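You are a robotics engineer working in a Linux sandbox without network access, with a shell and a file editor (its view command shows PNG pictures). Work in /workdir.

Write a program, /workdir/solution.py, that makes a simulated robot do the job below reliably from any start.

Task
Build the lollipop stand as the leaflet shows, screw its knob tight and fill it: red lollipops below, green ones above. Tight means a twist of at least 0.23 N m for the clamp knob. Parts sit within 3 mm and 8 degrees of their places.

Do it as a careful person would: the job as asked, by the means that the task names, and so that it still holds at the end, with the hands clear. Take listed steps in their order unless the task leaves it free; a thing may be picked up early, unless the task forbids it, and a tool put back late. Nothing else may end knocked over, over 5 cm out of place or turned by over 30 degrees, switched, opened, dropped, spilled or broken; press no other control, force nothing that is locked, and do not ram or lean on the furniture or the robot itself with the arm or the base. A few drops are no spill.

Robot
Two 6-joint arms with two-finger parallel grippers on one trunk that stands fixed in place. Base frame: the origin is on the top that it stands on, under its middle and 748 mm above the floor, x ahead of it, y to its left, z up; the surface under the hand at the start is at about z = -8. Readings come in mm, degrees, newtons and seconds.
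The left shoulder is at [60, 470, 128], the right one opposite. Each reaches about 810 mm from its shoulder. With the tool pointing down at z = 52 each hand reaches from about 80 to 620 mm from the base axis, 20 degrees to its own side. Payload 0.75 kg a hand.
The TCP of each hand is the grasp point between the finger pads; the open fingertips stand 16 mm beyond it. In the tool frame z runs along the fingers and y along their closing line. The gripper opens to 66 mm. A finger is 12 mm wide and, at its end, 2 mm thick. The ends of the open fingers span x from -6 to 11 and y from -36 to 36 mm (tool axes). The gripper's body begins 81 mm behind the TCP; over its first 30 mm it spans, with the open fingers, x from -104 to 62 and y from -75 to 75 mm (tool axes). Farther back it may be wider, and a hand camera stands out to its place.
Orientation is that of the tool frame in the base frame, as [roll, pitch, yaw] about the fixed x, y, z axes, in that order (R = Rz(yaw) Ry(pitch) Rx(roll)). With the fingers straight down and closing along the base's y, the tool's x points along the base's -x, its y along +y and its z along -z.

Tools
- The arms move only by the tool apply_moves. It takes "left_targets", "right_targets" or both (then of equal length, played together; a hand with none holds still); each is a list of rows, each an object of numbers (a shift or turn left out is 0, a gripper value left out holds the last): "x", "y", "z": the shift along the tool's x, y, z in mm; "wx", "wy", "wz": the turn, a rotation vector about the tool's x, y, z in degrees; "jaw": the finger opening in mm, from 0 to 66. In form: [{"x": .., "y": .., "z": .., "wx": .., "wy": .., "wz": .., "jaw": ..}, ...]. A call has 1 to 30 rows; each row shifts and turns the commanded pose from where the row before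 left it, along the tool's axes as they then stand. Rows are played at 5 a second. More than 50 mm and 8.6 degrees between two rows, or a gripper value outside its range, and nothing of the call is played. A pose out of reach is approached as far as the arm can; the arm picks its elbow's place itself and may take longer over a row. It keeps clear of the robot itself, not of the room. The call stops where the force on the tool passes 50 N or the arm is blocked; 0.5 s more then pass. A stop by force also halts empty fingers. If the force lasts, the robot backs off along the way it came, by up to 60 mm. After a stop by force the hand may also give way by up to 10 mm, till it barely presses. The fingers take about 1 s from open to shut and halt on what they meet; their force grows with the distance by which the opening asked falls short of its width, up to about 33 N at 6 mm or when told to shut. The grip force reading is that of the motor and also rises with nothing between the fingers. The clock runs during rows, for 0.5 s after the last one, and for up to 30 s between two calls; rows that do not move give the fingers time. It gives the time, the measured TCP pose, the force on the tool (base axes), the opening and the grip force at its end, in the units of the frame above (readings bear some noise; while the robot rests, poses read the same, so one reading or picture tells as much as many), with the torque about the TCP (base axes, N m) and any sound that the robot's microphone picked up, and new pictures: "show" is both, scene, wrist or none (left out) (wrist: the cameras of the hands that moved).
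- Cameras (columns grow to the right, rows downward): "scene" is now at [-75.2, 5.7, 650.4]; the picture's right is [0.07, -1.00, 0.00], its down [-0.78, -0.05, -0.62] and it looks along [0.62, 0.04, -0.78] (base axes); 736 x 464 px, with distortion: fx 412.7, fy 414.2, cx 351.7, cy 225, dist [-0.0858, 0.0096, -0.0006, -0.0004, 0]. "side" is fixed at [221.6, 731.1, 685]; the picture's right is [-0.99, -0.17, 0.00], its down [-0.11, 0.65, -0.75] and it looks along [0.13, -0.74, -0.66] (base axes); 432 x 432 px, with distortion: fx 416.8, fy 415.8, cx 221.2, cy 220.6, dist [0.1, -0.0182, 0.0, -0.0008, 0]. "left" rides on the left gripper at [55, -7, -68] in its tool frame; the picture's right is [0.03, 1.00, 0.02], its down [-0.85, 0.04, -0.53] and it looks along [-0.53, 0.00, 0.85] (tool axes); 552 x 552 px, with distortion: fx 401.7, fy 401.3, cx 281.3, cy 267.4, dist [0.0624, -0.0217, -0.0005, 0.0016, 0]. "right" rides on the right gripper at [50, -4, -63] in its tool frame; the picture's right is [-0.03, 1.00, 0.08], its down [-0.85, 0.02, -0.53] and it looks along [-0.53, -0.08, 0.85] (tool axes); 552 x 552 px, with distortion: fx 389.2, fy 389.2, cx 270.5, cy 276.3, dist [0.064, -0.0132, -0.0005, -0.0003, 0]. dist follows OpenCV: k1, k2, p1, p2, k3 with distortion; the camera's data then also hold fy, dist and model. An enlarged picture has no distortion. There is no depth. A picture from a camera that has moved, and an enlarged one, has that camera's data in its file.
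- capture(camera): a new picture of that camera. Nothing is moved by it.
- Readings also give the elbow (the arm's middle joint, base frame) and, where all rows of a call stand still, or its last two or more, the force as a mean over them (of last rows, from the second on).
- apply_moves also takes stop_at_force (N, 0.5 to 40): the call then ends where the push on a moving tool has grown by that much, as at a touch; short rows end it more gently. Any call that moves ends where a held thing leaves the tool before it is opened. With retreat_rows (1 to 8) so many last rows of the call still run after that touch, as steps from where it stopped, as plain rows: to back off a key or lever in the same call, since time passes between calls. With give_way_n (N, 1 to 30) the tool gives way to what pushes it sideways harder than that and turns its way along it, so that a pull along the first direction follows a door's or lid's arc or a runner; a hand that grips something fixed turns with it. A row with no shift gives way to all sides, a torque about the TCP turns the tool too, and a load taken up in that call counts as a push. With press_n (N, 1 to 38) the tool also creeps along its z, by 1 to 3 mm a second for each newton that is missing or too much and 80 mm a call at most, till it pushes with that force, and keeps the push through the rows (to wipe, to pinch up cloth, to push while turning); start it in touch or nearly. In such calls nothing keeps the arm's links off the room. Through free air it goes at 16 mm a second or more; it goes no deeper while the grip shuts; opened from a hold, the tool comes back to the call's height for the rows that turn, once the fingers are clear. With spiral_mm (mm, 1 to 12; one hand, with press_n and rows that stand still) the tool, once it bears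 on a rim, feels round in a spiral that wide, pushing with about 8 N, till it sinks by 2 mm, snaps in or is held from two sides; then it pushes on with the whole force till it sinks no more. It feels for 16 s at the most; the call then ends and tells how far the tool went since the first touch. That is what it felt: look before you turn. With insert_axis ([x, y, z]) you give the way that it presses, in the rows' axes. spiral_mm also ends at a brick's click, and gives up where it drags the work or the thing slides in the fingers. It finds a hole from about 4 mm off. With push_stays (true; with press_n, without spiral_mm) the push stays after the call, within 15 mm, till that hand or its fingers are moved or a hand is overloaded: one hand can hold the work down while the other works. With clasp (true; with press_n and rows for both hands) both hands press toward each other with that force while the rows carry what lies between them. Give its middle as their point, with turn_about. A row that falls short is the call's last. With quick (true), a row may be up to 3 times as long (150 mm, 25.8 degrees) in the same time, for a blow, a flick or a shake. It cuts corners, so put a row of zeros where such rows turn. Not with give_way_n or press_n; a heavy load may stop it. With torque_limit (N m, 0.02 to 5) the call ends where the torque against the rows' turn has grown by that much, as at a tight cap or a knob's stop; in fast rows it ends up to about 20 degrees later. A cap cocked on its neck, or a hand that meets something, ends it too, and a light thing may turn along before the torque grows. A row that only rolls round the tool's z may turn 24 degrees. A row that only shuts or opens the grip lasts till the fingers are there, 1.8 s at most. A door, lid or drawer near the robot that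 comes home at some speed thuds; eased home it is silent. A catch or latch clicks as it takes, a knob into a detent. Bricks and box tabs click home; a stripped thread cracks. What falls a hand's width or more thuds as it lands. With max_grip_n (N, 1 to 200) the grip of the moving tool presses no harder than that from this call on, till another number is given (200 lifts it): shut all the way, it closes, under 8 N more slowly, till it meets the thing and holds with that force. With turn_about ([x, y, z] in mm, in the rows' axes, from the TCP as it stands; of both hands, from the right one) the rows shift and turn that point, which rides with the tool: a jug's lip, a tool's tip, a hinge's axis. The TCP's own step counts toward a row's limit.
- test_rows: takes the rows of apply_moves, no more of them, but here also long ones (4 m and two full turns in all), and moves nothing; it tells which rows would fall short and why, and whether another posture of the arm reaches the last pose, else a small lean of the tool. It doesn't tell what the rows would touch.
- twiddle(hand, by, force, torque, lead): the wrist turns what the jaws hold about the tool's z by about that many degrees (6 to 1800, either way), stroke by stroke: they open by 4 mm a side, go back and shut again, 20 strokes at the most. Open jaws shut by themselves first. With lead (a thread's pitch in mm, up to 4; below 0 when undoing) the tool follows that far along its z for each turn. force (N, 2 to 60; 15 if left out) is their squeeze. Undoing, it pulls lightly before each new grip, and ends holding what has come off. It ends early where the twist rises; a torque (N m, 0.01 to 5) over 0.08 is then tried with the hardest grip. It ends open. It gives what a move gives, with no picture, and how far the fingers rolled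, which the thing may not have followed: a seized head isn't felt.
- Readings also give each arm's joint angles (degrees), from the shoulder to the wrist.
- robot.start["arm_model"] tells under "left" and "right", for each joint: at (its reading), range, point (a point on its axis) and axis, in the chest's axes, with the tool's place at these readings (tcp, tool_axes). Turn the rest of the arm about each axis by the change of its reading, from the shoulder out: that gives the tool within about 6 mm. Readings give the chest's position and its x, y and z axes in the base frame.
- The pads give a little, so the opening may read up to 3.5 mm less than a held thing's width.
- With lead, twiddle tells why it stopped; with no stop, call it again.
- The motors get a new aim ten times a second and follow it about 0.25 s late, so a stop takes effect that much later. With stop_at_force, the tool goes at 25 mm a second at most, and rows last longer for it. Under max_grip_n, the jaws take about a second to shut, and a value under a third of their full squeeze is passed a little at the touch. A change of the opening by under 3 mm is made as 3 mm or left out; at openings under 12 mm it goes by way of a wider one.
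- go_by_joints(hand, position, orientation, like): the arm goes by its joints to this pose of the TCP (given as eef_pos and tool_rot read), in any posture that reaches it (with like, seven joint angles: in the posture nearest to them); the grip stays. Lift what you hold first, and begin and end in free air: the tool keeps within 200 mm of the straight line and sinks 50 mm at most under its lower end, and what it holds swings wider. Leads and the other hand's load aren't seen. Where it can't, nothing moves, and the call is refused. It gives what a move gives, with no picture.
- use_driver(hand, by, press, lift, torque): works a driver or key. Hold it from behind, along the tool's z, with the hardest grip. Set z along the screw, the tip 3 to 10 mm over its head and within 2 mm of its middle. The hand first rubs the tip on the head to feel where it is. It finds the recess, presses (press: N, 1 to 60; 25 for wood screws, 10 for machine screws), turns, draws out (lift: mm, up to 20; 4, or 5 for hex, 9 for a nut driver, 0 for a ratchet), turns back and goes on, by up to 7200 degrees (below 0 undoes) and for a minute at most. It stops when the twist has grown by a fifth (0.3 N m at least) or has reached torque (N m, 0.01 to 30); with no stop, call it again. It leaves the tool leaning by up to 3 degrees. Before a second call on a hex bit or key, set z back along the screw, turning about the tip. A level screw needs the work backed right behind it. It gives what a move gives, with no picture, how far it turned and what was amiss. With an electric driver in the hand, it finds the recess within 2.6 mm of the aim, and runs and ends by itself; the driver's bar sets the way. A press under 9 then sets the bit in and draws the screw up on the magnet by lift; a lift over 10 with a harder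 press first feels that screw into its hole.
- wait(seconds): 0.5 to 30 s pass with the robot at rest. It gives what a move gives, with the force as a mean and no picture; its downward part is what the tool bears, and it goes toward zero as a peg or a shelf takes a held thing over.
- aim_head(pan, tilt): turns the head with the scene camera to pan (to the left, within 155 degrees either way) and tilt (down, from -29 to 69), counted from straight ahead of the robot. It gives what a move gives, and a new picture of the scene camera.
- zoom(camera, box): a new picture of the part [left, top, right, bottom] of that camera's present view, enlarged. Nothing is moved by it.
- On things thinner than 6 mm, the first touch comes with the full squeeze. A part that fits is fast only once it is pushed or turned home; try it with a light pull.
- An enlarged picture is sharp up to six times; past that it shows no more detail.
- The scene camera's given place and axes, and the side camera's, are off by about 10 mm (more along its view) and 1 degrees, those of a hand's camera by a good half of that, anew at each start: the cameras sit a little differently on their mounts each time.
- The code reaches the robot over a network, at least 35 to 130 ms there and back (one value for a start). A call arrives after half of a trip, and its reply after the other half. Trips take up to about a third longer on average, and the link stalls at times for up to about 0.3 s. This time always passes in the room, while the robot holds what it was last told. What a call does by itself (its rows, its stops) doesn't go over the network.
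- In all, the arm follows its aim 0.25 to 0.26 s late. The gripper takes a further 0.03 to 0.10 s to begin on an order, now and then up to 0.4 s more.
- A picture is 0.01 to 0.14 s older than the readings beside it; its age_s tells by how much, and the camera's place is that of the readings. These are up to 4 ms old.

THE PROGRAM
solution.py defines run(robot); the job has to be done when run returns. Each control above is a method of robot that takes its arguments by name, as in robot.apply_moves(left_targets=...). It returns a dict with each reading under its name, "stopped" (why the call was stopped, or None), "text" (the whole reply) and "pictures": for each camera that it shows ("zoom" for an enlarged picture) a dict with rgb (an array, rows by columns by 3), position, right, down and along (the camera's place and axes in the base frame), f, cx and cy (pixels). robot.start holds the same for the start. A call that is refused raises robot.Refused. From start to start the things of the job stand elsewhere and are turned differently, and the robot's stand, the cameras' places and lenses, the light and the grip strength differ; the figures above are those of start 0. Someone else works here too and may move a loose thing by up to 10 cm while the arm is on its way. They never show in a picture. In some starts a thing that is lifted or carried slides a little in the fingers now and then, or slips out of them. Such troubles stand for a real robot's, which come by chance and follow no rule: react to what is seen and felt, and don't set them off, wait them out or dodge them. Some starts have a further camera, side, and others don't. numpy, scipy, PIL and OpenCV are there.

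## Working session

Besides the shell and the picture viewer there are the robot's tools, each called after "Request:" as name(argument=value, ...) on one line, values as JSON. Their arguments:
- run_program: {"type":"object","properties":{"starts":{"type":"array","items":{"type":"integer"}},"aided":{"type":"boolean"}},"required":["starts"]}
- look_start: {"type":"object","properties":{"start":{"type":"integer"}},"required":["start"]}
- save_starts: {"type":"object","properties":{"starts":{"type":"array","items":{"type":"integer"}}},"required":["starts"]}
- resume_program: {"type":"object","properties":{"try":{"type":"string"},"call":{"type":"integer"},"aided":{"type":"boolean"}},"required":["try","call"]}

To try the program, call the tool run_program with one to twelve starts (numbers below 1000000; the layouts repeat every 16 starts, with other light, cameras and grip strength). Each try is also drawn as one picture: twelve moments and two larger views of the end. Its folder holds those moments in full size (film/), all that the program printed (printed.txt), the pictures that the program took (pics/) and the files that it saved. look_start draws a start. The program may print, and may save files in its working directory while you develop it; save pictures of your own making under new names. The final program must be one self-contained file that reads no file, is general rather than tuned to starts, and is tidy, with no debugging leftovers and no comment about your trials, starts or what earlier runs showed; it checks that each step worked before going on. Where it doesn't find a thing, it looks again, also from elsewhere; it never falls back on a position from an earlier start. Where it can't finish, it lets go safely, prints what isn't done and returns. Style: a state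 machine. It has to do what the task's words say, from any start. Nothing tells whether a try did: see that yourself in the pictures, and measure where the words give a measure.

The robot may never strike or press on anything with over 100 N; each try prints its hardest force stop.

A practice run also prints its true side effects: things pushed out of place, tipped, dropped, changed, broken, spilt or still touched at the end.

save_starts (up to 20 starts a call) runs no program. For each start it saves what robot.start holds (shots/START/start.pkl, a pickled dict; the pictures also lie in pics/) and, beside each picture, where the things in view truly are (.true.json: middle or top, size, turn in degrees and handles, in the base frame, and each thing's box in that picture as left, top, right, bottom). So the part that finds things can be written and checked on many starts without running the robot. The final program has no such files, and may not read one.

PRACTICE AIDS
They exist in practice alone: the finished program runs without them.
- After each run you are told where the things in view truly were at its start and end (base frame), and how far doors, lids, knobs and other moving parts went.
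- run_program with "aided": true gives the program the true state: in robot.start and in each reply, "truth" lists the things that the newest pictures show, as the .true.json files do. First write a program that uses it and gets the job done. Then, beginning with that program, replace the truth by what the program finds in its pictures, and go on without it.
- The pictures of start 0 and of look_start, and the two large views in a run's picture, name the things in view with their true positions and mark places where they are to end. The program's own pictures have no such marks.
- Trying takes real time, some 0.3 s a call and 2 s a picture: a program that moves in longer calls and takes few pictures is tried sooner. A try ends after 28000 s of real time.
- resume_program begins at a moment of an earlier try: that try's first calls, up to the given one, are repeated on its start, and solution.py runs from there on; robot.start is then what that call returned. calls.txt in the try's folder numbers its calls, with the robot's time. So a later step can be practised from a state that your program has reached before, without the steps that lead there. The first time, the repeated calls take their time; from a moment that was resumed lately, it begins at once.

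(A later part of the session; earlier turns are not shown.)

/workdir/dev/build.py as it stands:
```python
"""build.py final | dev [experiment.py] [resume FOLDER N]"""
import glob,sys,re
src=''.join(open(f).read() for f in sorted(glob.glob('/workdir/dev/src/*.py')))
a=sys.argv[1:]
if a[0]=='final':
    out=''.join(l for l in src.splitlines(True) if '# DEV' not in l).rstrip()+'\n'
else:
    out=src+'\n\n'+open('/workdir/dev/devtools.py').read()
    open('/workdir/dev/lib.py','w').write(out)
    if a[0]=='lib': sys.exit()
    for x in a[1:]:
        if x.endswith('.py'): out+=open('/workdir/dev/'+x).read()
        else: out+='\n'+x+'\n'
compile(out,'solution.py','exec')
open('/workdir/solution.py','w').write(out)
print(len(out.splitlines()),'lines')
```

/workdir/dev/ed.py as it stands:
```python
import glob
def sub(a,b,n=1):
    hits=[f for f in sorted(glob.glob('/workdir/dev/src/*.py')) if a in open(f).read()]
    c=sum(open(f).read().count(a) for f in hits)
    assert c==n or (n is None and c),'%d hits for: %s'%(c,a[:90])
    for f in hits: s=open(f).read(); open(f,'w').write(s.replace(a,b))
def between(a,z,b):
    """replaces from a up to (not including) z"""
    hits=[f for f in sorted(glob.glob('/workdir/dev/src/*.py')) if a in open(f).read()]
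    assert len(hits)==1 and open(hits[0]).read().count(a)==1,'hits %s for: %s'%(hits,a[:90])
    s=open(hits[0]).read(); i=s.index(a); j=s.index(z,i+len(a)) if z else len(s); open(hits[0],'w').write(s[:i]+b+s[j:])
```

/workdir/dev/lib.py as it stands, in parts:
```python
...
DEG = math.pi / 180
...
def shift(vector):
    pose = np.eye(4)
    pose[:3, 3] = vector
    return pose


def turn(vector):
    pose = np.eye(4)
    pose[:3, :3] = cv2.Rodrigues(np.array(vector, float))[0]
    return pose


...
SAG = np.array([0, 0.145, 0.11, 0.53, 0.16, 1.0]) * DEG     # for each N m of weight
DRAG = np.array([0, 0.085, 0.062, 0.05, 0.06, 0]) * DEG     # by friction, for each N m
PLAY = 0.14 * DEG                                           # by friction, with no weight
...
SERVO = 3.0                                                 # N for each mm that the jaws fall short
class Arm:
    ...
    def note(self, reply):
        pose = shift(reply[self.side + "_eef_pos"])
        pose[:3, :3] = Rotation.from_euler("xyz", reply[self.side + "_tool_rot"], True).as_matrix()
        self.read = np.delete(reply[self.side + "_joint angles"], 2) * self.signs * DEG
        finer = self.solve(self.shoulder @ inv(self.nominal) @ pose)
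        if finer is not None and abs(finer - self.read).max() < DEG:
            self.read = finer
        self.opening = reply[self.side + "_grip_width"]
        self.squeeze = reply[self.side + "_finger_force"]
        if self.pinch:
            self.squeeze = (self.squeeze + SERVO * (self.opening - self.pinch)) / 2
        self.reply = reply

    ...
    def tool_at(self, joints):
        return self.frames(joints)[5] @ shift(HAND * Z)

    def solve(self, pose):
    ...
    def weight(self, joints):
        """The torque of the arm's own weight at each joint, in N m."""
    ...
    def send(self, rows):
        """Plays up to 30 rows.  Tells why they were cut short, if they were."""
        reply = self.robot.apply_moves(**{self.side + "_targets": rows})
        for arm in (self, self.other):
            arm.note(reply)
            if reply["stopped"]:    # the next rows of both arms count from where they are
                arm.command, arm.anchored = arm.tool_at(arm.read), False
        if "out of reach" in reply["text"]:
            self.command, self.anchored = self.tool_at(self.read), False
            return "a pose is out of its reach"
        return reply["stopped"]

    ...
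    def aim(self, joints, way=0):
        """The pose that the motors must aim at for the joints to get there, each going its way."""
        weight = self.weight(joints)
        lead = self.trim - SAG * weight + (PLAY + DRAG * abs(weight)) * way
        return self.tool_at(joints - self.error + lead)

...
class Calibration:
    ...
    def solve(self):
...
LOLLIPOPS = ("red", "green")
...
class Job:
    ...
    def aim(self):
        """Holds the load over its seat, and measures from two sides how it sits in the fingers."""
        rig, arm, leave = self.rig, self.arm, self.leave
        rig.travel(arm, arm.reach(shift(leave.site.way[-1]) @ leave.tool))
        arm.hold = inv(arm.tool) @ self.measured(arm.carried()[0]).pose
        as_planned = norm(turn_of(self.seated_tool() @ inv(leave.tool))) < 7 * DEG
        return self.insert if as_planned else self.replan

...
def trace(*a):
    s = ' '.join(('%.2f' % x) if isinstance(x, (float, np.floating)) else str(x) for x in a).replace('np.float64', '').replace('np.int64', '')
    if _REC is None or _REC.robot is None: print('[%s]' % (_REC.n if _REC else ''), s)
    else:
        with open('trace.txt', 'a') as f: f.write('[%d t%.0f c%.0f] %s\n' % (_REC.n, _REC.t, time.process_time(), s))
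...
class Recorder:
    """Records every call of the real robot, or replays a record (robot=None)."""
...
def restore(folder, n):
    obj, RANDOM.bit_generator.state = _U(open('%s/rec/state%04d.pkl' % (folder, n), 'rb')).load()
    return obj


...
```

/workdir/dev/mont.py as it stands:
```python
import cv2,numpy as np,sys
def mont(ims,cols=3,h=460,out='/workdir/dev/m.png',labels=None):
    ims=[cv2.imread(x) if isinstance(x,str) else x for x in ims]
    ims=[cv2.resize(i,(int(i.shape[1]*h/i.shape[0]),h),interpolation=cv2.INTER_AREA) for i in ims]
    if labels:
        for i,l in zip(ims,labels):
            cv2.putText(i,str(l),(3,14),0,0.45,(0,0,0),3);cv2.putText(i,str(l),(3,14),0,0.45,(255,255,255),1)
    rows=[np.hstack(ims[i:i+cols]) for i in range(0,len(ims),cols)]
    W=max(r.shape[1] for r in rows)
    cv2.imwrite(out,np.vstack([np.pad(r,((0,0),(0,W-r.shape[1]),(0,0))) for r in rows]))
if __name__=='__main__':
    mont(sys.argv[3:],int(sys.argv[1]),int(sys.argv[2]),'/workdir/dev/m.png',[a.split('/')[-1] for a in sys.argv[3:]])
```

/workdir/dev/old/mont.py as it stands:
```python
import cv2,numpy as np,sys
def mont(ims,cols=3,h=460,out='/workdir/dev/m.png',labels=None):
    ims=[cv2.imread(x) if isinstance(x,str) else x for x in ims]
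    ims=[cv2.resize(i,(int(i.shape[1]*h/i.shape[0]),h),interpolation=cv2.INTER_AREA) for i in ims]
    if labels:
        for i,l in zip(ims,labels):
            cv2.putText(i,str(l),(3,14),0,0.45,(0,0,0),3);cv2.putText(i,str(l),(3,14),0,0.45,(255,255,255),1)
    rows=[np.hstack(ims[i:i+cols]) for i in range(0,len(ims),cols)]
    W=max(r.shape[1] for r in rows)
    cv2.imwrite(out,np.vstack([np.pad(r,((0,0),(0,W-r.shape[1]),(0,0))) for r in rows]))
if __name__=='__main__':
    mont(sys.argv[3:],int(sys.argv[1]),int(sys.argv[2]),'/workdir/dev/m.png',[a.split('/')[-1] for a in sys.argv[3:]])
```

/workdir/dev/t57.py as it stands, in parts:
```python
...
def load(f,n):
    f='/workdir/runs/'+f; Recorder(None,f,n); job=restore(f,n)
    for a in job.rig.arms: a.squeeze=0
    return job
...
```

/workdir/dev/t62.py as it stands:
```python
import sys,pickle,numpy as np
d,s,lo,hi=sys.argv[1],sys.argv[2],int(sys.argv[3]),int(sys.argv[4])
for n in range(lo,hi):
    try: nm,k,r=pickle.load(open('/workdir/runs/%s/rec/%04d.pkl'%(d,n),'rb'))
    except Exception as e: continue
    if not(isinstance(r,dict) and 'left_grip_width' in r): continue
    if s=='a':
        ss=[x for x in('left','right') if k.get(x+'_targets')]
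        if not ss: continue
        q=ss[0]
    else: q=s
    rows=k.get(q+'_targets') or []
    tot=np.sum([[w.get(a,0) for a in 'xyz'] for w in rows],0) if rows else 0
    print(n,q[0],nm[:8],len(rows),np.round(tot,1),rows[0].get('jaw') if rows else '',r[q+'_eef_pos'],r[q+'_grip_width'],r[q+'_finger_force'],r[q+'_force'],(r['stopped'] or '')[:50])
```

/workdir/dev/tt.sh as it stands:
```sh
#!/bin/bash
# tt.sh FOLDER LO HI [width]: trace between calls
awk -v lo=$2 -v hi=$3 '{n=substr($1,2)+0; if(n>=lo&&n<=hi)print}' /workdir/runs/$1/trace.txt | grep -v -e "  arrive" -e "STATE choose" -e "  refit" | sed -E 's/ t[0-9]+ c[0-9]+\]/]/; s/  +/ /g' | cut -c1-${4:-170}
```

```bash
cd /workdir/dev; cat t60.py; cat devtools.py | head -170; grep -c "travel miss" ../runs/074*/trace.txt
```

```text
import sys,glob
from lib import *
f='/workdir/runs/'+sys.argv[1]; lo,hi=int(sys.argv[2]),int(sys.argv[3])
for p in sorted(glob.glob(f+'/rec/state*.pkl')):
    n=int(p[-8:-4])
    if lo<=n<=hi:
        Recorder(None,f,0); job=restore(f,n)
        print(n,job.resume,*['%s %d %s %s |'%(a.side[0],a.anchored,(a.command[:3,3]-a.aim(a.joints)[:3,3]).round(1),(a.command[:3,3]-a.tool_at(a.read)[:3,3]).round(1)) for a in job.rig.arms])
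# ---- development aids (never part of the final program)
import os, pickle, time, sys, traceback
np.set_printoptions(precision=2, suppress=True, linewidth=220)
cv2.setNumThreads(1)
_REC = None
def trace(*a):
    s = ' '.join(('%.2f' % x) if isinstance(x, (float, np.floating)) else str(x) for x in a).replace('np.float64', '').replace('np.int64', '')
    if _REC is None or _REC.robot is None: print('[%s]' % (_REC.n if _REC else ''), s)
    else:
        with open('trace.txt', 'a') as f: f.write('[%d t%.0f c%.0f] %s\n' % (_REC.n, _REC.t, time.process_time(), s))
def _pack(r):
    r = dict(r); r['pictures'] = {k: dict(p, rgb=cv2.imencode('.png', np.ascontiguousarray(p['rgb']), [cv2.IMWRITE_PNG_COMPRESSION, 1])[1]) for k, p in (r.get('pictures') or {}).items()}
    return r
def _unpack(r):
    r = dict(r); r['pictures'] = {k: dict(p, rgb=cv2.imdecode(p['rgb'], 1)) for k, p in r['pictures'].items()}
    return r
def load_call(folder, n):
    name, k, r = pickle.load(open('%s/rec/%04d.pkl' % (folder, n), 'rb'))
    return name, k, (_unpack(r) if isinstance(r, dict) else r)
class EndOfRecord(BaseException): pass
class Recorder:
    """Records every call of the real robot, or replays a record (robot=None)."""
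    def __init__(s, robot, folder='.', n=0):
        global _REC
        _REC = s; s.robot, s.folder, s.n, s.t = robot, folder, n, 0
        if robot is None:
            s.Refused = type('Refused', (Exception,), {}); s.start = load_call(folder, n)[2]
        else:
            os.makedirs('rec', exist_ok=True); s.Refused = robot.Refused; s.start = robot.start; s._save('start', {}, robot.start)
        s.last = s.start
    def _save(s, name, k, r):
        pickle.dump((name, k, _pack(r) if isinstance(r, dict) else r), open('rec/%04d.pkl' % s.n, 'wb'))
    def __reduce__(s): return (int, ())
    def __getattr__(s, name):
        def call(**k):
            s.n += 1
            if s.robot is None:
                if not os.path.exists('%s/rec/%04d.pkl' % (s.folder, s.n)): raise EndOfRecord()
                nm, k0, r = load_call(s.folder, s.n)
                if nm != name: raise EndOfRecord('diverged at %d: %s for %s' % (s.n, name, nm))
                if isinstance(r, str): raise s.Refused(r)
            else:
                try: r = getattr(s.robot, name)(**k)
                except s.Refused as e:
                    s._save(name, k, str(e)); trace('REFUSED', name, e); raise
                s._save(name, k, r)
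            s.t = r.get('t', s.t); s.last = r
            return r
        return call
class _P(pickle.Pickler):
    def persistent_id(s, o):
        if isinstance(o, Recorder): return ('robot',)
        if isinstance(o, type) and globals().get(o.__name__) is o: return ('class', o.__name__)
        if isinstance(o, list):
            for k, v in SHAPES.items():
                if v is o: return ('shape', k)
        if o is RANDOM: return ('random',)
class _U(pickle.Unpickler):
    def persistent_load(s, p):
        return _REC if p[0] == 'robot' else RANDOM if p[0] == 'random' else SHAPES[p[1]] if p[0] == 'shape' else globals()[p[1]]
def snapshot(obj):
    if _REC is not None and _REC.robot is not None:
        _P(open('rec/state%04d.pkl' % _REC.n, 'wb')).dump((obj, RANDOM.bit_generator.state))
def restore(folder, n):
    obj, RANDOM.bit_generator.state = _U(open('%s/rec/state%04d.pkl' % (folder, n), 'rb')).load()
    return obj


NAMES={'large tier':'large tier','small tier':'small tier','spacer sleeve':'sleeve','clamp knob':'knob','lollipop stand foot':'foot','red lollipop':'red','green lollipop':'green','lollipop holder':'holder','leaflet':'leaflet'}
def truth_bodies(T, s=None):
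    out=[]
    s = s or [t['size'][0] for t in T if t['name']=='large tier'][0]/150
    for t in T:
        k=NAMES[t['name']]; c=np.array([*t['centre'][:2],t['foot_top_z'][0]]); P=shift(c)@turn(Z*t['yaw']*DEG)
        if k=='leaflet':
            w=t['size'][0]/420; P=P@turn(Z*90*DEG)
            if P[0,0]<0: P=P@turn(Z*np.pi)
            out.append(Body(k,P@shift(-X*96.5*w),w))
        elif k in('red','green'): out.append(Body(k,shift(t['centre'])@shift(Z*4),s))
        else: out.append(Body(k,P,s))
    return out


def overlay(p, bodies, crop=None, size=None, dots=True):
    im=np.ascontiguousarray(p.rgb[...,::-1]); k=1; o=np.zeros(2)
    if crop is not None:
        c,r=crop; u=p.pixels(np.asarray(c,float)); w=r*p.focal[0]/max(put(inv(p.pose),np.asarray(c,float))[2],1); k=size/2/w; o=u-w
        im=cv2.warpAffine(im,np.array([[k,0,-k*o[0]],[0,k,-k*o[1]]]),(size,size),flags=cv2.INTER_CUBIC)
    else: im=im.copy()
    C=Crowd(bodies)
    for b in bodies if dots else []:
        for s in b.solids:
            if not s.colour: continue
            P=b.outward(s.outline(b.inward(p.eye))[0]); P=P[~C.hides(p.eye,P)]
            for u in (p.pixels(P)-o)*k:
                if abs(u).max()<3000: cv2.circle(im,tuple(np.round(u*8).astype(int)),7,(255,255,0) if s.colour!='blue' else (0,255,255),-1,cv2.LINE_AA,3)
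    return im


VERBOSE=False
def show(name, pictures, bodies, ball=None):
    if _REC is None or not pictures: return
    c, r = ball or extent(joined(bodies)); r += 12
    ims = [overlay(p, bodies, (c, r), 520) for p in pictures]
    d = 'dbg' if _REC.robot is not None else '/workdir/dev/dbg'
    os.makedirs(d, exist_ok=True)
    im = np.hstack(ims); cv2.putText(im, '%d %s' % (_REC.n, name), (5, 18), 0, 0.6, (255, 0, 255), 2)
    cv2.imwrite('%s/%04d_%s.jpg' % (d, _REC.n, name), im, [cv2.IMWRITE_JPEG_QUALITY, 92])
def checkpoint(job): pass
def resume(robot, folder, n):
    Recorder(robot, n=n); job = restore('/workdir/runs/' + folder, n)
    for a in job.rig.arms:
        if not hasattr(a, 'nominal'): a.nominal = shift([60, 470 if a.side == 'left' else -470, 127.9])
        if 'left_eef_pos' in robot.start: a.note(robot.start)
    return job
def resume_any(robot, moments):
    """moments: (folder, n); picks the one whose recorded readings are those of robot.start"""
    def miss(m):
        n = m[1]
        while 'left_eef_pos' not in (r := load_call('/workdir/runs/' + m[0], n)[2]): n -= 1
        s = robot.start if 'left_eef_pos' in robot.start else robot.test_rows(left_targets=[{'x': 0}])
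        return sum(norm(np.subtract(r[k], s[k])) for k in ('left_eef_pos', 'right_eef_pos')) if 'left_eef_pos' in s else 0
    here = os.path.basename(os.getcwd()).split('_')[-1]
    moments = [m for m in moments if m[0].split('_')[-1] == here]
    return resume(robot, *(moments[0] if len(moments) == 1 else min(moments, key=miss)))
../runs/074_start119/trace.txt:1
../runs/074_start140/trace.txt:0
../runs/074_start144/trace.txt:0
../runs/074_start145/trace.txt:0
../runs/074_start146/trace.txt:0
../runs/074_start147/trace.txt:0
../runs/074_start15/trace.txt:0
../runs/074_start162/trace.txt:1
```

```bash
cd /workdir/dev; export OMP_NUM_THREADS=1; python build.py lib; cat > t63.py <<'EOF'
import sys,glob,re
from lib import *
import lib
rowsX=[];rowsY=[];rowsS=[]
for f in sorted(glob.glob('/workdir/runs/'+sys.argv[1]+'*')):
    L=[l for l in open(f+'/trace.txt') if 'STATE' in l]
    for a,b in zip(L,L[1:]):
        if 'STATE pick' not in a: continue
        n0,n1=int(a[1:].split()[0]),int(b[1:].split()[0])
        Recorder(None,f,0); job=restore(f,n0)
        if job.resume!='pick' or job.thing.kind not in LOLLIPOPS: continue
        arm=job.arm; s=arm.side; cmd=arm.command; bias=np.zeros(6); stops=0; out=[]; base=None
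        for n in range(n0+1,n1+1):
            nm,k,r=pickle.load(open('%s/rec/%04d.pkl'%(f,n),'rb'))
            if nm=='go_by_joints' and k['hand']==s:
                P=shift(k['position']); P[:3,:3]=Rotation.from_euler('xyz',k['orientation'],True).as_matrix(); cmd=arm.shoulder@inv(arm.nominal)@P; arm.note(r)
            if nm!='apply_moves' or not k.get(s+'_targets'): continue
            rows=k[s+'_targets']; before=arm.solve(cmd)
            for w in rows: cmd=cmd@shift([w.get(c,0) for c in 'xyz'])@turn(np.array([w.get('w'+c,0) for c in 'xyz'])*DEG)
            arm.note(r); q=arm.solve(cmd)
            if r['stopped']:
                bias+=q-arm.read; cmd=arm.tool_at(arm.read); stops+=1; sag=-SAG*arm.weight(arm.joints)
            elif 'jaw' not in rows[0]:
                w=arm.weight(arm.joints); way=np.sign(q-before)
                res=arm.read-(q+SAG*w-(PLAY+DRAG*abs(w))*way)
                last=res
        if stops:
            print(f[-9:],n0,stops,'bias',bias/DEG,'sag',sag/DEG,'res',last/DEG)
            rowsX.append(bias);rowsY.append(last);rowsS.append(sag)
        else: print(f[-9:],n0,stops,' '*85,'res',last/DEG) if n0%3==0 else 0
X_,Y_,S_=map(np.array,(rowsX,rowsY,rowsS))
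print('rms res',np.sqrt((Y_**2).mean(0))/DEG,'res-bias',np.sqrt(((Y_-X_)**2).mean(0))/DEG,'res-sag',np.sqrt(((Y_-S_)**2).mean(0))/DEG)
EOF
timeout 300 python t63.py 074 | tail -45
```

```text
_start119 1347 1 bias [-0.1  -0.29 -0.1  -0.26  0.08  0.26] sag [-0.   -0.79 -0.27 -0.14  0.05 -0.  ] res [-0.14 -0.74  0.06 -0.18 -0.21  0.17]
_start119 1413 2 bias [-0.08 -0.34 -0.16  0.07 -0.1  -0.23] sag [-0.   -1.19 -0.41 -0.05 -0.01  0.  ] res [-0.14 -0.83 -0.22 -0.13 -0.11  0.07]
_start140 785 1 bias [-0.16 -0.26 -0.45  0.07  0.44 -0.12] sag [-0.   -1.01 -0.41 -0.01 -0.05  0.01] res [-0.18 -0.78  0.04  0.33 -0.33 -0.36]
_start140 927 1 bias [ 0.11 -0.45 -0.82  0.15 -0.3  -0.06] sag [-0.   -1.49 -0.48  0.07 -0.06 -0.03] res [-0.07 -1.3  -0.1   0.01 -0.45 -0.12]
_start140 1023 0                                                                                       res [-0.2   0.15 -0.12 -0.01  0.01  0.13]
_start140 1371 0                                                                                       res [-0.04  0.2  -0.05  0.11 -0.19 -0.26]
_start140 1425 0                                                                                       res [-0.1   0.01 -0.01  0.07  0.02  0.07]
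_start140 1458 1 bias [ 0.28 -0.35 -0.2   0.53 -0.28 -0.06] sag [-0.   -0.82 -0.31  0.15  0.03 -0.  ] res [-0.18 -0.52 -0.34 -0.14 -0.21  0.13]
_start144 145 1 bias [-0.09 -0.19 -0.37 -0.02  0.05 -0.08] sag [-0.   -1.31 -0.43 -0.07  0.    0.  ] res [-0.1  -1.07 -0.37 -0.19 -0.07  0.16]
_start144 765 0                                                                                       res [-0.01 -0.13 -0.01 -0.3  -0.13  0.61]
_start144 838 1 bias [ 0.05 -1.91 -0.45  0.03 -0.08  0.18] sag [-0.   -1.44 -0.45 -0.    0.    0.  ] res [-0.11 -0.9  -0.66  0.02  0.13 -0.27]
_start144 921 1 bias [-0.22 -0.38  0.01  0.02 -0.19 -0.35] sag [-0.   -0.94 -0.36 -0.06  0.    0.  ] res [ 0.2  -0.59 -0.32 -0.19 -0.19 -0.19]
_start144 1067 1 bias [ 0.03 -0.41 -0.    0.12 -0.06 -0.11] sag [-0.   -0.63 -0.24  0.13  0.05  0.  ] res [ 0.09 -0.55 -0.08  0.07 -0.11 -0.02]
_start144 1135 1 bias [-0.14 -0.24 -0.41  0.04 -0.08 -0.41] sag [-0.   -0.63 -0.28 -0.09  0.04  0.  ] res [-0.14 -0.4  -0.01 -0.7  -0.17  0.78]
_start144 1200 1 bias [ 0.03 -0.58 -0.07  0.13  0.01 -0.07] sag [-0.   -1.23 -0.39  0.14  0.02 -0.  ] res [ 0.01 -1.36  0.36  0.13 -0.32 -0.2 ]
_start144 1268 1 bias [-0.09 -0.67 -0.14 -0.06 -0.27  0.19] sag [-0.   -1.37 -0.42 -0.16  0.04  0.  ] res [-0.22 -1.47  0.54 -0.14 -0.64 -0.12]
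_start145 150 0                                                                                       res [ 0.08 -0.42 -0.12  0.28 -0.   -0.08]
_start145 759 0                                                                                       res [ 0.16  0.04 -0.08  0.06  0.06 -0.16]
_start145 1191 0                                                                                       res [ 0.14  0.29  0.03  0.2  -0.36 -0.42]
_start146 666 0                                                                                       res [ 0.15 -0.16 -0.02  0.   -0.08  0.4 ]
_start146 733 1 bias [-0.01 -0.58 -0.26  0.23  0.09 -0.18] sag [ 0.   -1.23 -0.42  0.11 -0.01  0.03] res [ 0.14 -1.16  0.13  0.01 -0.38  0.09]
_start146 915 0                                                                                       res [ 0.21  0.07  0.02 -0.16 -0.22  0.12]
_start146 996 0                                                                                       res [ 0.02 -0.01  0.11 -0.39 -0.03  0.57]
_start146 1119 0                                                                                       res [0.2  0.06 0.03 0.1  0.03 0.46]
_start146 1185 0                                                                                       res [ 0.14 -0.03  0.21  0.1  -0.25  0.1 ]
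_start146 1224 0                                                                                       res [ 0.15 -0.23  0.17 -0.31  0.03  0.44]
_start147 150 0                                                                                       res [ 0.12 -0.05 -0.22 -0.21  0.09  0.21]
_start147 1044 0                                                                                       res [-0.06  0.2   0.08 -0.39  0.08  0.59]
4_start15 788 1 bias [-0.04 -0.17 -0.5  -0.13  0.01  0.42] sag [ 0.   -0.52 -0.29  0.14  0.05 -0.  ] res [ 0.05 -0.05 -0.32  0.43  0.25 -0.7 ]
4_start15 855 0                                                                                       res [ 0.06  0.17 -0.26  0.08  0.09 -0.38]
4_start15 1049 1 bias [ 0.15 -1.46 -0.26  0.09 -0.08 -0.15] sag [-0.   -1.34 -0.39  0.2   0.04  0.  ] res [ 0.12 -1.01 -0.4   0.33  0.12  0.02]
4_start15 1120 1 bias [ 0.14 -0.49 -0.67  0.11 -0.34  0.15] sag [ 0.   -1.5  -0.48  0.15 -0.05 -0.  ] res [ 0.05 -1.03 -0.74 -0.26  0.08  0.12]
4_start15 1165 2 bias [-0.19 -0.34 -0.18 -0.11 -0.01  0.1 ] sag [ 0.   -0.85 -0.26  0.01  0.07 -0.  ] res [ 0.27 -0.4  -0.48  0.14  0.14  0.04]
4_start15 1221 1 bias [ 0.06 -0.29 -0.02 -0.08  0.1   0.32] sag [-0.   -0.75 -0.28  0.14  0.04 -0.  ] res [ 0.03 -0.52 -0.17  0.3   0.22 -0.38]
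_start162 153 1 bias [-0.24 -0.26 -0.15  0.38  0.28 -0.75] sag [-0.   -0.46 -0.29  0.09  0.02  0.  ] res [-0.19 -0.54  0.18  0.02 -0.32 -0.19]
_start162 720 1 bias [ 0.02 -0.17 -0.58  0.25  0.36  0.42] sag [-0.   -1.15 -0.35  0.15  0.05 -0.  ] res [-0.1  -0.82 -0.49  0.11  0.06  0.09]
_start162 798 1 bias [-0.19 -0.66 -0.38  0.12  0.04 -0.01] sag [ 0.   -1.36 -0.43 -0.06  0.02 -0.  ] res [ 0.18 -1.26  0.11 -0.05 -0.14 -0.28]
_start162 900 3 bias [-0.08 -0.44 -0.18  0.04 -0.25 -0.23] sag [-0.   -1.31 -0.42  0.09  0.03 -0.03] res [-0.06 -1.2  -0.02  0.14 -0.31  0.09]
_start162 977 2 bias [-0.13 -0.36 -0.19 -0.37 -0.11  0.17] sag [ 0.   -1.38 -0.42 -0.22  0.03 -0.  ] res [ 0.17 -1.16 -0.1   0.02 -0.15  0.07]
_start162 1039 1 bias [-0.04 -0.24  0.09 -0.41 -0.31  0.53] sag [ 0.   -0.7  -0.36  0.03 -0.06 -0.  ] res [-0.2  -0.33 -0.31 -0.33 -0.05  0.54]
_start162 1118 2 bias [ 0.05 -0.57 -0.11 -0.17 -0.41  0.32] sag [ 0.   -1.28 -0.42 -0.07  0.01  0.  ] res [ 0.16 -1.1   0.06  0.09 -0.38 -0.38]
_start162 1178 2 bias [ 0.08 -0.21 -0.03  0.02 -0.02  0.04] sag [-0.   -0.63 -0.24  0.09  0.06 -0.  ] res [ 0.33 -0.21 -0.24 -0.08 -0.07  0.25]
_start162 1263 2 bias [ 0.09 -0.27 -0.95  0.26  0.26  0.19] sag [-0.   -1.35 -0.46  0.11 -0.05 -0.03] res [ 0.1  -1.41 -0.2  -0.21 -0.28  0.15]
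_start162 1313 1 bias [ 0.03 -0.56 -0.48 -0.07 -0.61 -0.  ] sag [-0.   -1.36 -0.44 -0.07  0.    0.  ] res [ 0.19 -1.02 -0.5  -0.22  0.15 -0.07]
rms res [0.15 0.95 0.31 0.26 0.27 0.31] res-bias [0.18 0.58 0.34 0.33 0.33 0.43] res-sag [0.15 0.28 0.38 0.24 0.27 0.31]
```

```bash
cd /workdir/dev; cat > e.py <<'EOF'
from ed import *
sub('''            if reply["stopped"]:    # the next rows of both arms count from where they are
                arm.command, arm.anchored = arm.tool_at(arm.read), False
''','''            if reply["stopped"]:    # the motors of both arms now aim to stay where they are
                arm.command, arm.anchored = arm.aim(arm.joints), False
''')
EOF
python e.py; ./tt.sh 074_start15 1020 1045 170; echo; ./tt.sh 074_start15 1195 1212 170; echo;  ./tt.sh 074_start140 1010 1240 190
```

```text
[1021] stand [ 0.02 -0. 0. ] -0.05 0.60
[1021] measured [-0.46 -1.53 0.25] [ 0.01 -0.01 1. ] 2 0.64
[1021] STATE insert
[1029] stand [ 0.01 -0.01 0. ] 0.03 0.60
[1029] glance [ 0.18 -0.06 -0.01] [ 0.07 -0.01 0. ] 0.64 off [-0.14 -0.52 27.08]
[1030] down 13.59 [0.02 0.33 0.13] [ 0.31 -0.06 -0.14] [13.1, 17.9, 3.4] 23.80
[1031] down 5.79 [ 0.19 0.12 -2.87] [-0.11 0.07 -0.28] [2.9, 2.5, 3.0] 23.80
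[1032] SETBACK the right fingers no longer feel the green 
[1032] STATE recover
[1032] STATE check_load
[1032] STATE release
[1034] STATE verify
[1036] stand [ 0. -0. 0.] -0.00 0.59
[1036] measured [-1.19 -3.78 1.05] [-0.02 -0.06 1. ] 2 0.62
[1036] mounted green [0.02 0.72 1.21] [-0.02 -0.06 1. ]
[1036] STATE look
[1042] stand [0.04 0.12 0. ] 0.17 0.61
[1042] STATE inspect
[1043] view right 1 0.95

[1196] stand [ 0. -0.02 0. ] -0.06 0.60
[1196] measured [-0.64 -0.42 0.42] [ 0.03 -0.01 1. ] 2 0.69
[1196] STATE insert
[1200] stand [-0.01 0.01 0. ] -0.08 0.59
[1200] glance [-0. -0.21 0.04] [-0.04 -0.03 0. ] 0.72 off [ 0.37 -0.31 26.33]
[1201] down 13.59 [-0.22 0.37 1.29] [-0.09 -0.04 -0.09] [0.8, -0.5, 3.4] 24.50
[1202] down 5.79 [-0.24 -0.77 0.73] [-0.05 -0.15 -0.08] [0.8, -1.0, 3.1] 24.50
[1203] SETBACK the left fingers no longer feel the green 
[1203] STATE recover
[1203] STATE check_load
[1203] STATE release
[1205] STATE verify
[1207] stand [ 0.01 -0. 0. ] 0.02 0.57
[1207] measured [ 0.4 -2.29 1.06] [ 0. -0.03 1. ] 2 0.63
[1207] mounted green [ 0.19 -0.29 1.09] [ 0. -0.03 1. ]
[1207] STATE look

[1016] stand [ 0.04 -0.01 0. ] 0.02 0.64
[1016] STATE inspect
[1017] view right 1 0.97
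[1020] view right 2 0.87
[1023] head red [ 331.61 -306.01 5.6 ] [0.99 0.94 0.99]
[1023] inspect red [ 332.55 -308.98 5.87] [0.44 0.03 0.4 ] [-0.63 0.76 0.14] 4.74 102.88 3 0.70
[1023] STATE plan
[1023] plan red takes 3 direct 0.00 tried 0 ('right', (0.0), array([ 333., -309., 6.]), array([ 0.53, -0.34, -0.78])) ('right', (0.0), array([360., 18., 110.]), array([-0.54, 0.47, -0.7 ])) 
[1023] STATE pick
[1027] spot [ 0.32 -0.11 0. ] 0.72
[1047] on table 24.50 3.95
[1048] lifted 24.50 3.75 [-0.25 -0.66 5.77]
[1048] grip 24.50 24.40 3.60
[1049] STATE aim
[1054] view left 0 0.91
[1057] view left 1 0.71
[1060] stand [ 0. -0. 0.] 0.06 0.62
[1060] measured [0.59 1.1 1.7 ] [-0.02 -0.08 1. ] 3 0.47
[1060] STATE insert
[1068] stand [0. 0. 0.] -0.04 0.62
[1068] glance [-0.34 0.23 -0.21] [0.06 0.03 0. ] 0.42 off [-0.41 1.27 27.63]
[1072] stand [ 0. -0. 0.] -0.02 0.62
[1072] glance [-0.02 0.15 0.02] [0.1 0.02 0. ] 0.44 off [-0.06 0.93 27.97]
[1080] stand [-0. -0.01 0. ] 0.01 0.62
[1080] glance [-0.1 -0.03 0.01] [ 0.02 -0. 0. ] 0.46 off [-0.43 -0.08 26.88]
[1081] down 13.99 [ 0.31 -1.17 -2.45] [-0.19 0.17 -0.16] [11.7, 11.8, -0.1] 26.50
[1082] down 6.00 [-0.18 -0.45 -3.07] [-0.39 0.23 -0.11] [-3.8, -3.8, 2.3] 26.50
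[1083] down -2.00 [0.57 0.15 2.23] [-0.19 0.09 -0.18] [5.2, 3.5, -1.1] 26.50
[1085] view left 1 0.80
[1088] stand [-0. -0.01 0. ] 0.06 0.60
[1088] measured [-0.24 0.02 0.01] [0.83 0.2 0.52] 3 0.12
[1088] SETBACK the red is not to be seen at its seat 
[1088] STATE recover
[1089] STATE look
[1095] stand [-0. 0.05 0. ] -0.02 0.63
[1096] find green [413.34 -25.94 5.53] [-0.43 -0.9 -0.06] 0.70
[1096] STATE replan
[1096] STATE aim
[1100] view left 0 0.90
[1103] view left 1 0.85
[1106] stand [ 0. -0. 0.] -0.05 0.63
[1106] measured [-0.9 1.77 1.52] [ 0.01 -0.03 1. ] 3 0.08
[1106] SETBACK the red is not to be seen at its seat 
[1106] STATE recover
[1106] STATE look
[1112] stand [ 0. -0.02 0. ] 0.03 0.64
[1112] STATE replan
[1112] STATE aim
[1116] view left 0 0.88
[1119] view left 1 0.89
[1123] stand [ 0.02 -0. 0. ] -0.00 0.59
[1123] measured [ 0.09 -0.21 -0.01] [0.56 0.46 0.69] 3 0.21
[1123] SETBACK the red is not to be seen at its seat 
[1123] STATE recover
[1123] STATE look
[1130] stand [-0.03 0.01 0. ] 0.03 0.64
[1130] STATE replan
[1132] STATE aim
[1136] view left 0 0.90
[1139] view left 1 0.75
[1143] stand [-0. -0.01 0. ] 0.02 0.58
[1143] measured [ 1.34 -1.37 -0.87] [0.64 0.46 0.61] 3 0.18
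[1143] SETBACK the red is not to be seen at its seat 
[1143] STATE recover
[1143] STATE look
[1149] stand [0.01 0.01 0. ] 0.00 0.63
[1149] STATE replan
[1149] STATE lay
[1153] STATE release
[1155] STATE look
[1159] stand [0.01 0.01 0. ] -0.02 0.63
[1159] STATE inspect
[1160] view right 1 0.98
[1163] view right 2 0.83
[1166] view right 3 0.84
[1169] STATE look
[1173] stand [-0.01 -0.01 0. ] -0.02 0.64
[1173] STATE search
[1177] find red [373.48 -3.66 5.84] [-0.17 -0.97 0.16] 0.55
[1177] STATE inspect
[1180] view right 0 0.97
[1183] view right 1 0.92
[1186] head red [372.98 -0.66 5.6 ] [0. 0.99 0.98]
[1186] head green [411.48 -25.16 5.6 ] [0.97 0.96 0.98]
[1186] inspect red [373.21 -2.36 6.09] [-0.27 1.3 0.26] [-0.17 -0.97 0.15] 0.78 -80.94 2 0.64
[1186] STATE plan
[1186] plan red takes 9 direct 2.63 tried 6.25 ('right', (2.05), array([373., -2., 6.]), array([-0.45, 0.46, -0.76])) ('right', (0.58), array([360., 18., 110.]), array([-0.4 , 0.78, -0.48]))
[1186] STATE pick
[1190] spot [-0.18 0.11 0. ] 0.61
[1207] on table 27.20 1.75
[1208] lifted 27.20 1.50 [0.87 0.43 8.02]
[1208] grip 27.20 26.32 1.80
[1210] STATE aim
[1214] view left 0 0.94
[1217] view left 1 0.62
[1220] stand [-0.01 0. 0. ] -0.02 0.63
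[1220] measured [-0.62 -0.29 0.37] [-0. -0.01 1. ] 3 0.61
[1220] STATE insert
[1224] stand [-0.02 -0. 0. ] 0.02 0.63
[1224] glance [-0.08 0.17 -0.1 ] [ 0.18 0.05 -0. ] 0.63 off [ 0.19 0.17 26.25]
[1225] down 13.99 [ 0.71 0.57 -1.01] [ 0.01 -0. -0.28] [1.2, 0.8, 1.8] 27.20
[1226] down 6.00 [-0.17 0.15 0.81] [ 0. -0.2 -0.1] [0.6, 0.5, 2.4] 27.20
[1227] down -2.00 [0.51 0.88 1.81] [ 0.19 -0.03 -0.05] [1.2, -0.5, 3.6] 27.20
[1229] view left 1 0.82
[1232] stand [-0.01 0.01 0. ] -0.03 0.61
[1232] measured [ 0.3 -0.54 0.64] [ 0.01 -0. 1. ] 3 0.59
[1232] seated [0.4 0.52 0.47] [ 0.01 -0. 1. ]
[1232] STATE release
[1234] STATE verify
[1236] view left 1 0.78
[1239] stand [ 0.02 -0.01 0. ] -0.11 0.61
[1239] measured [ 1.96 -2.36 0.72] [ 0.03 -0.02 1. ] 3 0.57
[1239] mounted red [ 0.8 -0.06 1.24] [ 0.03 -0.02 1. ]
[1239] STATE look
```

```bash
cd /workdir/dev; ls ../runs/074_start140/dbg | awk '$1>="1020" && $1<="1190"' | tr '\n' ' '; D=../runs/074_start140/dbg; python mont.py 1 330 $D/1023_inspect.jpg $D/1060_measured.jpg $D/1088_measured.jpg $D/1106_measured.jpg; python t62.py 074_start140 a 1026 1100 | cut -c1-150
```

```text
1023_inspect.jpg 1027_spot.jpg 1060_measured.jpg 1088_measured.jpg 1106_measured.jpg 1123_measured.jpg 1143_measured.jpg 1169_phantom.jpg 1186_inspect.jpg 1026 r apply_mo 23 [-30.5  83.   61.8] None [292.1, -289.5, 50.2] 42.8 0.1 [2.8, 6.9, -3.3] 
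1028 r apply_mo 8 [ 0.7  2.5 49.5] None [316.1, -304.5, 15.9] 42.8 0.0 [0.2, 1.7, 3.4] 
1029 r apply_mo 7 [ 0.4  0.3 10.1] None [321.4, -309.1, 7.4] 42.8 0.1 [0.0, 0.7, 3.8] 
1030 r apply_mo 1 [0 0 0] 29.40406692356797 [321.3, -309.3, 7.2] 29.8 0.0 [-1.6, 0.1, 3.3] 
1031 r apply_mo 1 [0 0 0] 27.7 [321.7, -309.4, 7.0] 27.0 0.7 [0.6, 0.9, 3.3] 
1032 r apply_mo 1 [0 0 0] 32.0 [321.6, -309.5, 6.7] 32.0 0.0 [-0.7, -0.8, 2.2] 
1033 r apply_mo 1 [0 0 0] 29.0 [321.1, -309.6, 6.3] 29.0 0.1 [-1.2, -2.5, 2.0] 
1034 r apply_mo 1 [0 0 0] 26.9 [321.0, -309.8, 6.4] 26.0 0.4 [-0.1, -0.8, 3.2] 
1035 r apply_mo 1 [0 0 0] 31.0 [320.6, -310.4, 5.7] 31.0 0.0 [-2.2, -2.8, 1.9] 
1036 r apply_mo 1 [0 0 0] 28.0 [320.9, -310.1, 5.8] 28.0 0.1 [0.2, 1.5, 1.6] 
1037 r apply_mo 1 [0 0 0] 25.9 [321.0, -309.4, 5.7] 25.2 0.2 [-0.5, 1.0, 2.0] 
1038 r apply_mo 1 [0 0 0] 30.2 [320.9, -309.6, 5.8] 30.2 0.1 [0.1, -0.4, 2.6] 
1039 r apply_mo 1 [0 0 0] 27.2 [320.6, -310.2, 5.3] 27.2 0.1 [-2.1, -1.4, 0.1] 
1040 r apply_mo 1 [0 0 0] 25.099999999999998 [320.6, -310.2, 5.4] 24.8 1.1 [0.1, 1.9, 1.0] 
1041 r apply_mo 1 [0 0 0] 29.8 [320.6, -310.2, 5.4] 29.8 0.0 [1.2, 2.2, 0.6] 
1042 r apply_mo 1 [0 0 0] 26.8 [320.6, -310.2, 5.4] 26.8 0.1 [1.6, 1.9, 0.7] 
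1043 r apply_mo 1 [0 0 0] 24.7 [320.6, -310.2, 5.4] 24.2 2.3 [0.5, 2.4, 0.1] 
1044 r apply_mo 1 [0 0 0] 29.2 [320.6, -310.2, 5.4] 29.2 0.1 [1.0, 2.2, 0.9] 
1045 r apply_mo 1 [0 0 0] 26.2 [320.6, -310.2, 5.4] 26.2 0.0 [0.7, 2.4, 0.8] 
1046 r apply_mo 1 [0 0 0] 24.099999999999998 [320.6, -310.2, 5.4] 24.5 3.6 [0.3, 2.0, 1.0] 
1047 r apply_mo 1 [0 0 0] 25.5 [320.6, -310.2, 5.4] 24.5 4.0 [1.1, 2.1, 1.0] 
1048 r apply_mo 6 [ 6.1 -4.1 -8.9] None [320.4, -310.7, 11.1] 24.5 3.6 [0.6, 0.3, -5.5] 
1049 r apply_mo 9 [ 29.3  -2.  -40.1] None [321.1, -309.1, 60.6] 24.5 4.0 [1.1, 0.2, -5.1] 
1051 r apply_mo 9 [  90.6 -107.1 -121.2] None [357.1, -261.6, 227.6] 24.5 3.9 [0.5, 1.5, -3.6] 
1052 r apply_mo 19 [-187.2 -177.8  113. ] None [368.7, 14.6, 165.4] 24.5 4.0 [-8.4, -7.7, -1.5] 
1056 l apply_mo 20 [-240.5  -69.1  279.9] None [445.2, 160.4, 167.3] 43.2 0.0 [-14.0, 5.8, -2.8] 
1059 l apply_mo 19 [73.1 -5.8 46.7] None [308.9, 165.5, 135.5] 43.2 0.0 [8.1, -2.2, -5.1] 
1061 r apply_mo 7 [1.8 3.5 9.3] None [366.1, 16.1, 157.7] 24.5 3.0 [1.6, 1.1, 2.6] 
1062 r apply_mo 7 [-4.3  0.1 -3. ] None [365.1, 16.9, 148.4] 24.5 3.8 [16.5, 15.9, 1.2] 
1063 r apply_mo 5 [6.8 1.3 3.5] None [366.2, 16.1, 154.7] 24.5 4.4 [-14.0, -12.0, -2.5] 
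1064 r apply_mo 8 [-5.6 -0.5 -4.2] None [365.1, 15.0, 147.1] 24.5 3.6 [16.8, 14.7, 0.6] 
1065 r apply_mo 5 [5.4 0.  4. ] None [366.2, 16.9, 155.7] 24.5 3.6 [-13.2, -11.9, -2.0] 
1066 r apply_mo 9 [-5.7 -0.4 -3.4] None [365.8, 16.8, 148.2] 24.5 4.3 [12.7, 12.5, 0.8] 
1069 r apply_mo 5 [4.4 1.2 3.3] None [366.7, 15.7, 156.2] 24.5 3.9 [-13.3, -11.5, -1.7] 
1070 r apply_mo 9 [-5.5 -0.4 -3.9] None [365.8, 16.3, 148.5] 24.5 4.2 [2.4, 2.4, -3.1] 
1073 r apply_mo 5 [3.9 0.9 3.7] None [366.6, 16.3, 155.0] 24.5 4.4 [-1.2, -0.7, 1.0] 
1074 r apply_mo 10 [-4.7  0.6 -4.4] None [365.4, 14.9, 150.7] 24.5 4.2 [13.0, 12.7, 1.6] 
1075 r apply_mo 5 [5.7 0.3 6.6] None [365.3, 16.0, 154.6] 24.5 4.3 [-6.8, -6.3, -2.0] 
1076 r apply_mo 6 [-3.9 -0.2 -5.9] None [364.8, 16.1, 148.5] 24.5 4.0 [15.9, 15.0, 1.7] 
1077 r apply_mo 5 [5.9 0.9 4.8] None [366.5, 15.4, 154.1] 24.5 4.0 [-12.3, -11.3, -1.9] 
1078 r apply_mo 6 [-6.2 -0.5 -2.9] None [365.6, 15.9, 147.4] 24.5 3.3 [4.4, 4.8, -2.5] 
1081 r apply_mo 8 [11.3  3.4  8.7] None [366.6, 14.9, 131.9] 26.5 0.0 [11.7, 11.8, -0.1] 
1082 r apply_mo 5 [16.2  6.2 19.1] None [366.2, 15.7, 123.2] 26.5 0.0 [-3.8, -3.8, 2.3] 
1083 r apply_mo 5 [-6.9 -2.8 -8.8] None [367.0, 16.3, 120.5] 26.5 0.1 [5.2, 3.5, -1.1] 
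1087 l apply_mo 21 [-59.3  33.1 -10. ] None [433.8, 137.4, 120.6] 43.2 0.1 [-13.9, 7.5, -2.1] 
1089 r apply_mo 9 [-17.8  -6.8 -17.6] None [366.6, 16.8, 156.7] 26.5 0.1 [-12.7, -12.2, -2.4] 
1091 r apply_mo 29 [ 327.7  -11.3 -399.6] None [317.9, -464.9, 359.6] 26.5 0.0 [4.8, 0.0, 4.0] 
1093 l apply_mo 22 [ 262.3    2.3 -316.9] None [313.6, 474.1, 360.0] 43.2 0.1 [7.0, -0.5, 7.3] 
1098 r apply_mo 27 [-326.7  102.7  400.4] None [364.4, 16.6, 164.1] 26.5 0.1 [-6.3, -6.2, 0.3] 
```

View /workdir/dev/m.png

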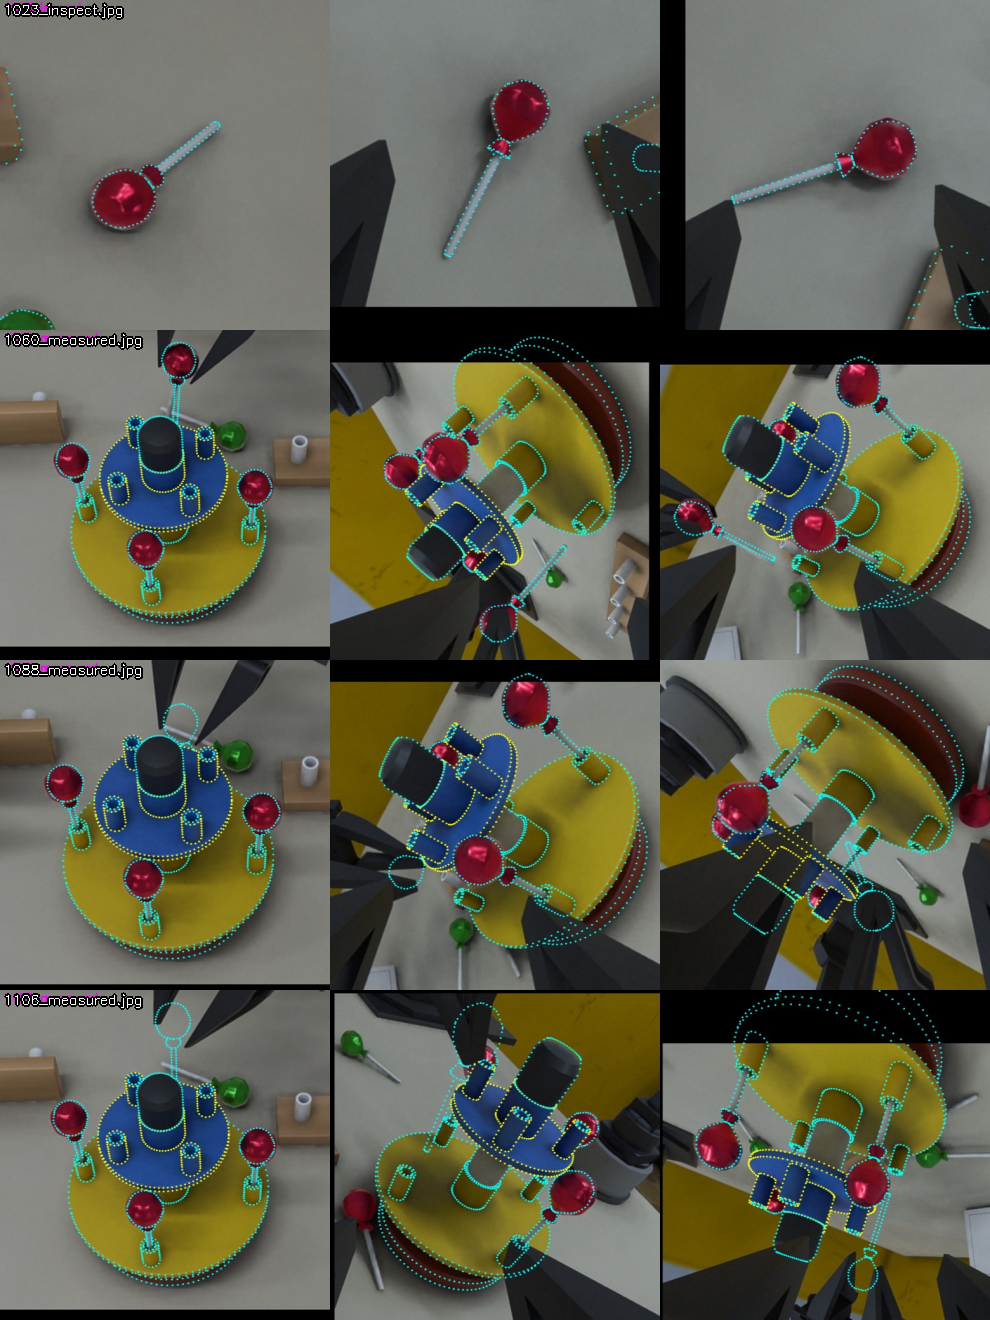

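```bash
cd /workdir/dev; cat > e.py <<'EOF'
from ed import *
sub('''        if self.pinch:
            self.squeeze = (self.squeeze + SERVO * (self.opening - self.pinch)) / 2
''','''        if self.pinch:      # a light grip reads noisily, but shows in the opening as well
            short = min(SERVO * (self.opening - self.pinch), 4 * self.squeeze)
            self.squeeze = (self.squeeze + short) / 2
''')
EOF
python e.py; ./tt.sh 074_start147 1240 1300 200; python t62.py 074_start147 a 1255 1275 | cut -c1-150
```

```text
[1240] down -2.00 [0.26 0.37 2.12] [-0.03 0.07 0.03] [0.6, 0.3, 4.6] 24.00
[1242] stand [-0. -0.01 0. ] -0.00 0.61
[1242] measured [ 0.26 -0.08 0.98] [-0.01 0.01 1. ] 2 0.68
[1242] seated [ 1.08 -0.24 1.1 ] [-0.01 0.01 1. ]
[1242] STATE release
[1244] STATE verify
[1246] stand [-0.01 -0. 0. ] 0.02 0.61
[1246] measured [1.87 0.12 0.29] [0.01 0.01 1. ] 2 0.65
[1246] mounted green [ 1.55 -0.46 1.4 ] [0.01 0.01 1. ]
[1246] STATE look
[1252] stand [0.02 0.02 0. ] 0.02 0.59
[1252] STATE inspect
[1253] view left 1 0.97
[1256] view left 2 0.81
[1259] head green [213.87 220.48 5.68] [1. 0.97 0.96]
[1259] inspect green [214.81 220.62 6.16] [ 0.43 -0.36 0.38] [ 0.98 -0.12 0.14] 1.78 -5.70 3 0.67
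[1259] STATE plan
[1259] plan green takes 1 direct 0.05 tried 0 ('left', (0.05), array([215., 221., 6.]), array([-0.62, 0.08, -0.78])) ('left', (0.0), array([266., 53., 171.]), array([-0.61, -0.3 , -0.73])) axis [ 0.68
[1259] STATE pick
[1263] spot [-0.02 -0.62 0. ] 0.53
[1268] on table 27.00 3.30
[1269] lifted 29.00 4.55 [-0.98 0.21 5.15]
[1269] grip 29.00 23.60 0.10
[1270] SETBACK the fingers did not close on the green 
[1270] STATE recover
[1271] STATE look
[1276] stand [ 0. -0.01 0. ] -0.00 0.58
[1276] STATE inspect
[1277] view left 1 0.96
[1280] view left 2 0.95
[1283] head green [210.81 220.12 5.68] [0.95 0.99 0.99]
[1283] inspect green [214.32 220.72 6.32] [-0.49 0.1 0.15] [ 0.98 -0.12 0.14] 0.17 -5.88 3 0.62
[1283] STATE plan
[1283] plan green takes 4 direct 0.05 tried 0 ('left', (0.05), array([214., 221., 6.]), array([-0.55, -0.3 , -0.78])) ('left', (0.0), array([266., 53., 171.]), array([-0.69, -0.38, -0.62])) axis [ 0.5
[1283] STATE pick
[1288] spot [ 0.05 -1.21 0. ] 0.63
[1296] on table 24.80 3.00
[1297] lifted 24.80 3.05 [-0.96 -0.4 5.36]
[1297] grip 24.80 23.84 3.10
[1298] STATE aim
1255 l apply_mo 14 [ -22.1 -182.7  317.5] None [240.1, 248.0, 101.2] 41.0 0.1 [1.3, -0.4, 3.8] 
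1258 l apply_mo 11 [ 88.7 -23.7   2. ] None [153.0, 279.0, 116.1] 41.0 0.1 [2.4, -4.9, 2.1] 
1260 l apply_mo 1 [0 0 0] 41.60022204676854 [153.0, 279.1, 116.1] 41.0 0.1 [4.2, -5.2, 2.1] 
1262 l apply_mo 30 [-10.7  73.   22.3] None [248.5, 216.6, 63.2] 41.0 0.0 [-6.7, 4.8, -0.1] 
1264 l apply_mo 8 [ 1.4 -2.5 48.7] None [222.0, 218.0, 29.2] 41.0 0.0 [1.4, -1.0, 3.8] 
1265 l apply_mo 7 [ 0.5 -0.8 10.8] None [215.9, 219.0, 20.5] 41.0 0.1 [6.4, -1.6, 5.3] 
1266 l apply_mo 1 [0 0 0] 28.600222046768543 [215.7, 219.5, 20.5] 29.0 2.4 [2.7, -0.6, 6.2] 
1267 l apply_mo 1 [0 0 0] 26.9 [215.6, 219.5, 20.5] 27.0 3.5 [7.2, -1.3, 7.5] 
1268 l apply_mo 1 [0 0 0] 28.0 [215.6, 219.5, 20.5] 27.0 3.6 [6.1, -2.9, 7.1] 
1269 l apply_mo 6 [ -5.6   1.6 -13.8] None [214.6, 219.8, 25.6] 29.0 0.1 [0.1, 0.5, -5.9] 
1270 l apply_mo 1 [0 0 0] 41.60022204676854 [214.9, 219.4, 26.8] 42.0 0.2 [2.5, -2.9, -3.7] 
1271 l apply_mo 5 [ -0.8   0.3 -10.1] None [218.9, 218.6, 33.5] 42.0 0.1 [-1.0, -0.3, -5.3] 
1273 l apply_mo 30 [ 160.1  -11.2 -360.2] None [321.2, 440.3, 327.4] 42.0 0.0 [0.8, 0.1, -5.0] 
1274 l apply_mo 5 [ 14.9  19.  -31.1] None [304.1, 464.2, 354.4] 42.0 0.0 [2.3, 0.0, -5.2] 
```

```bash
cd /workdir/dev; python build.py final; python unused.py; cp ../solution.py final_a.py; python build.py dev
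```

```text
2313 lines
2482 lines
```

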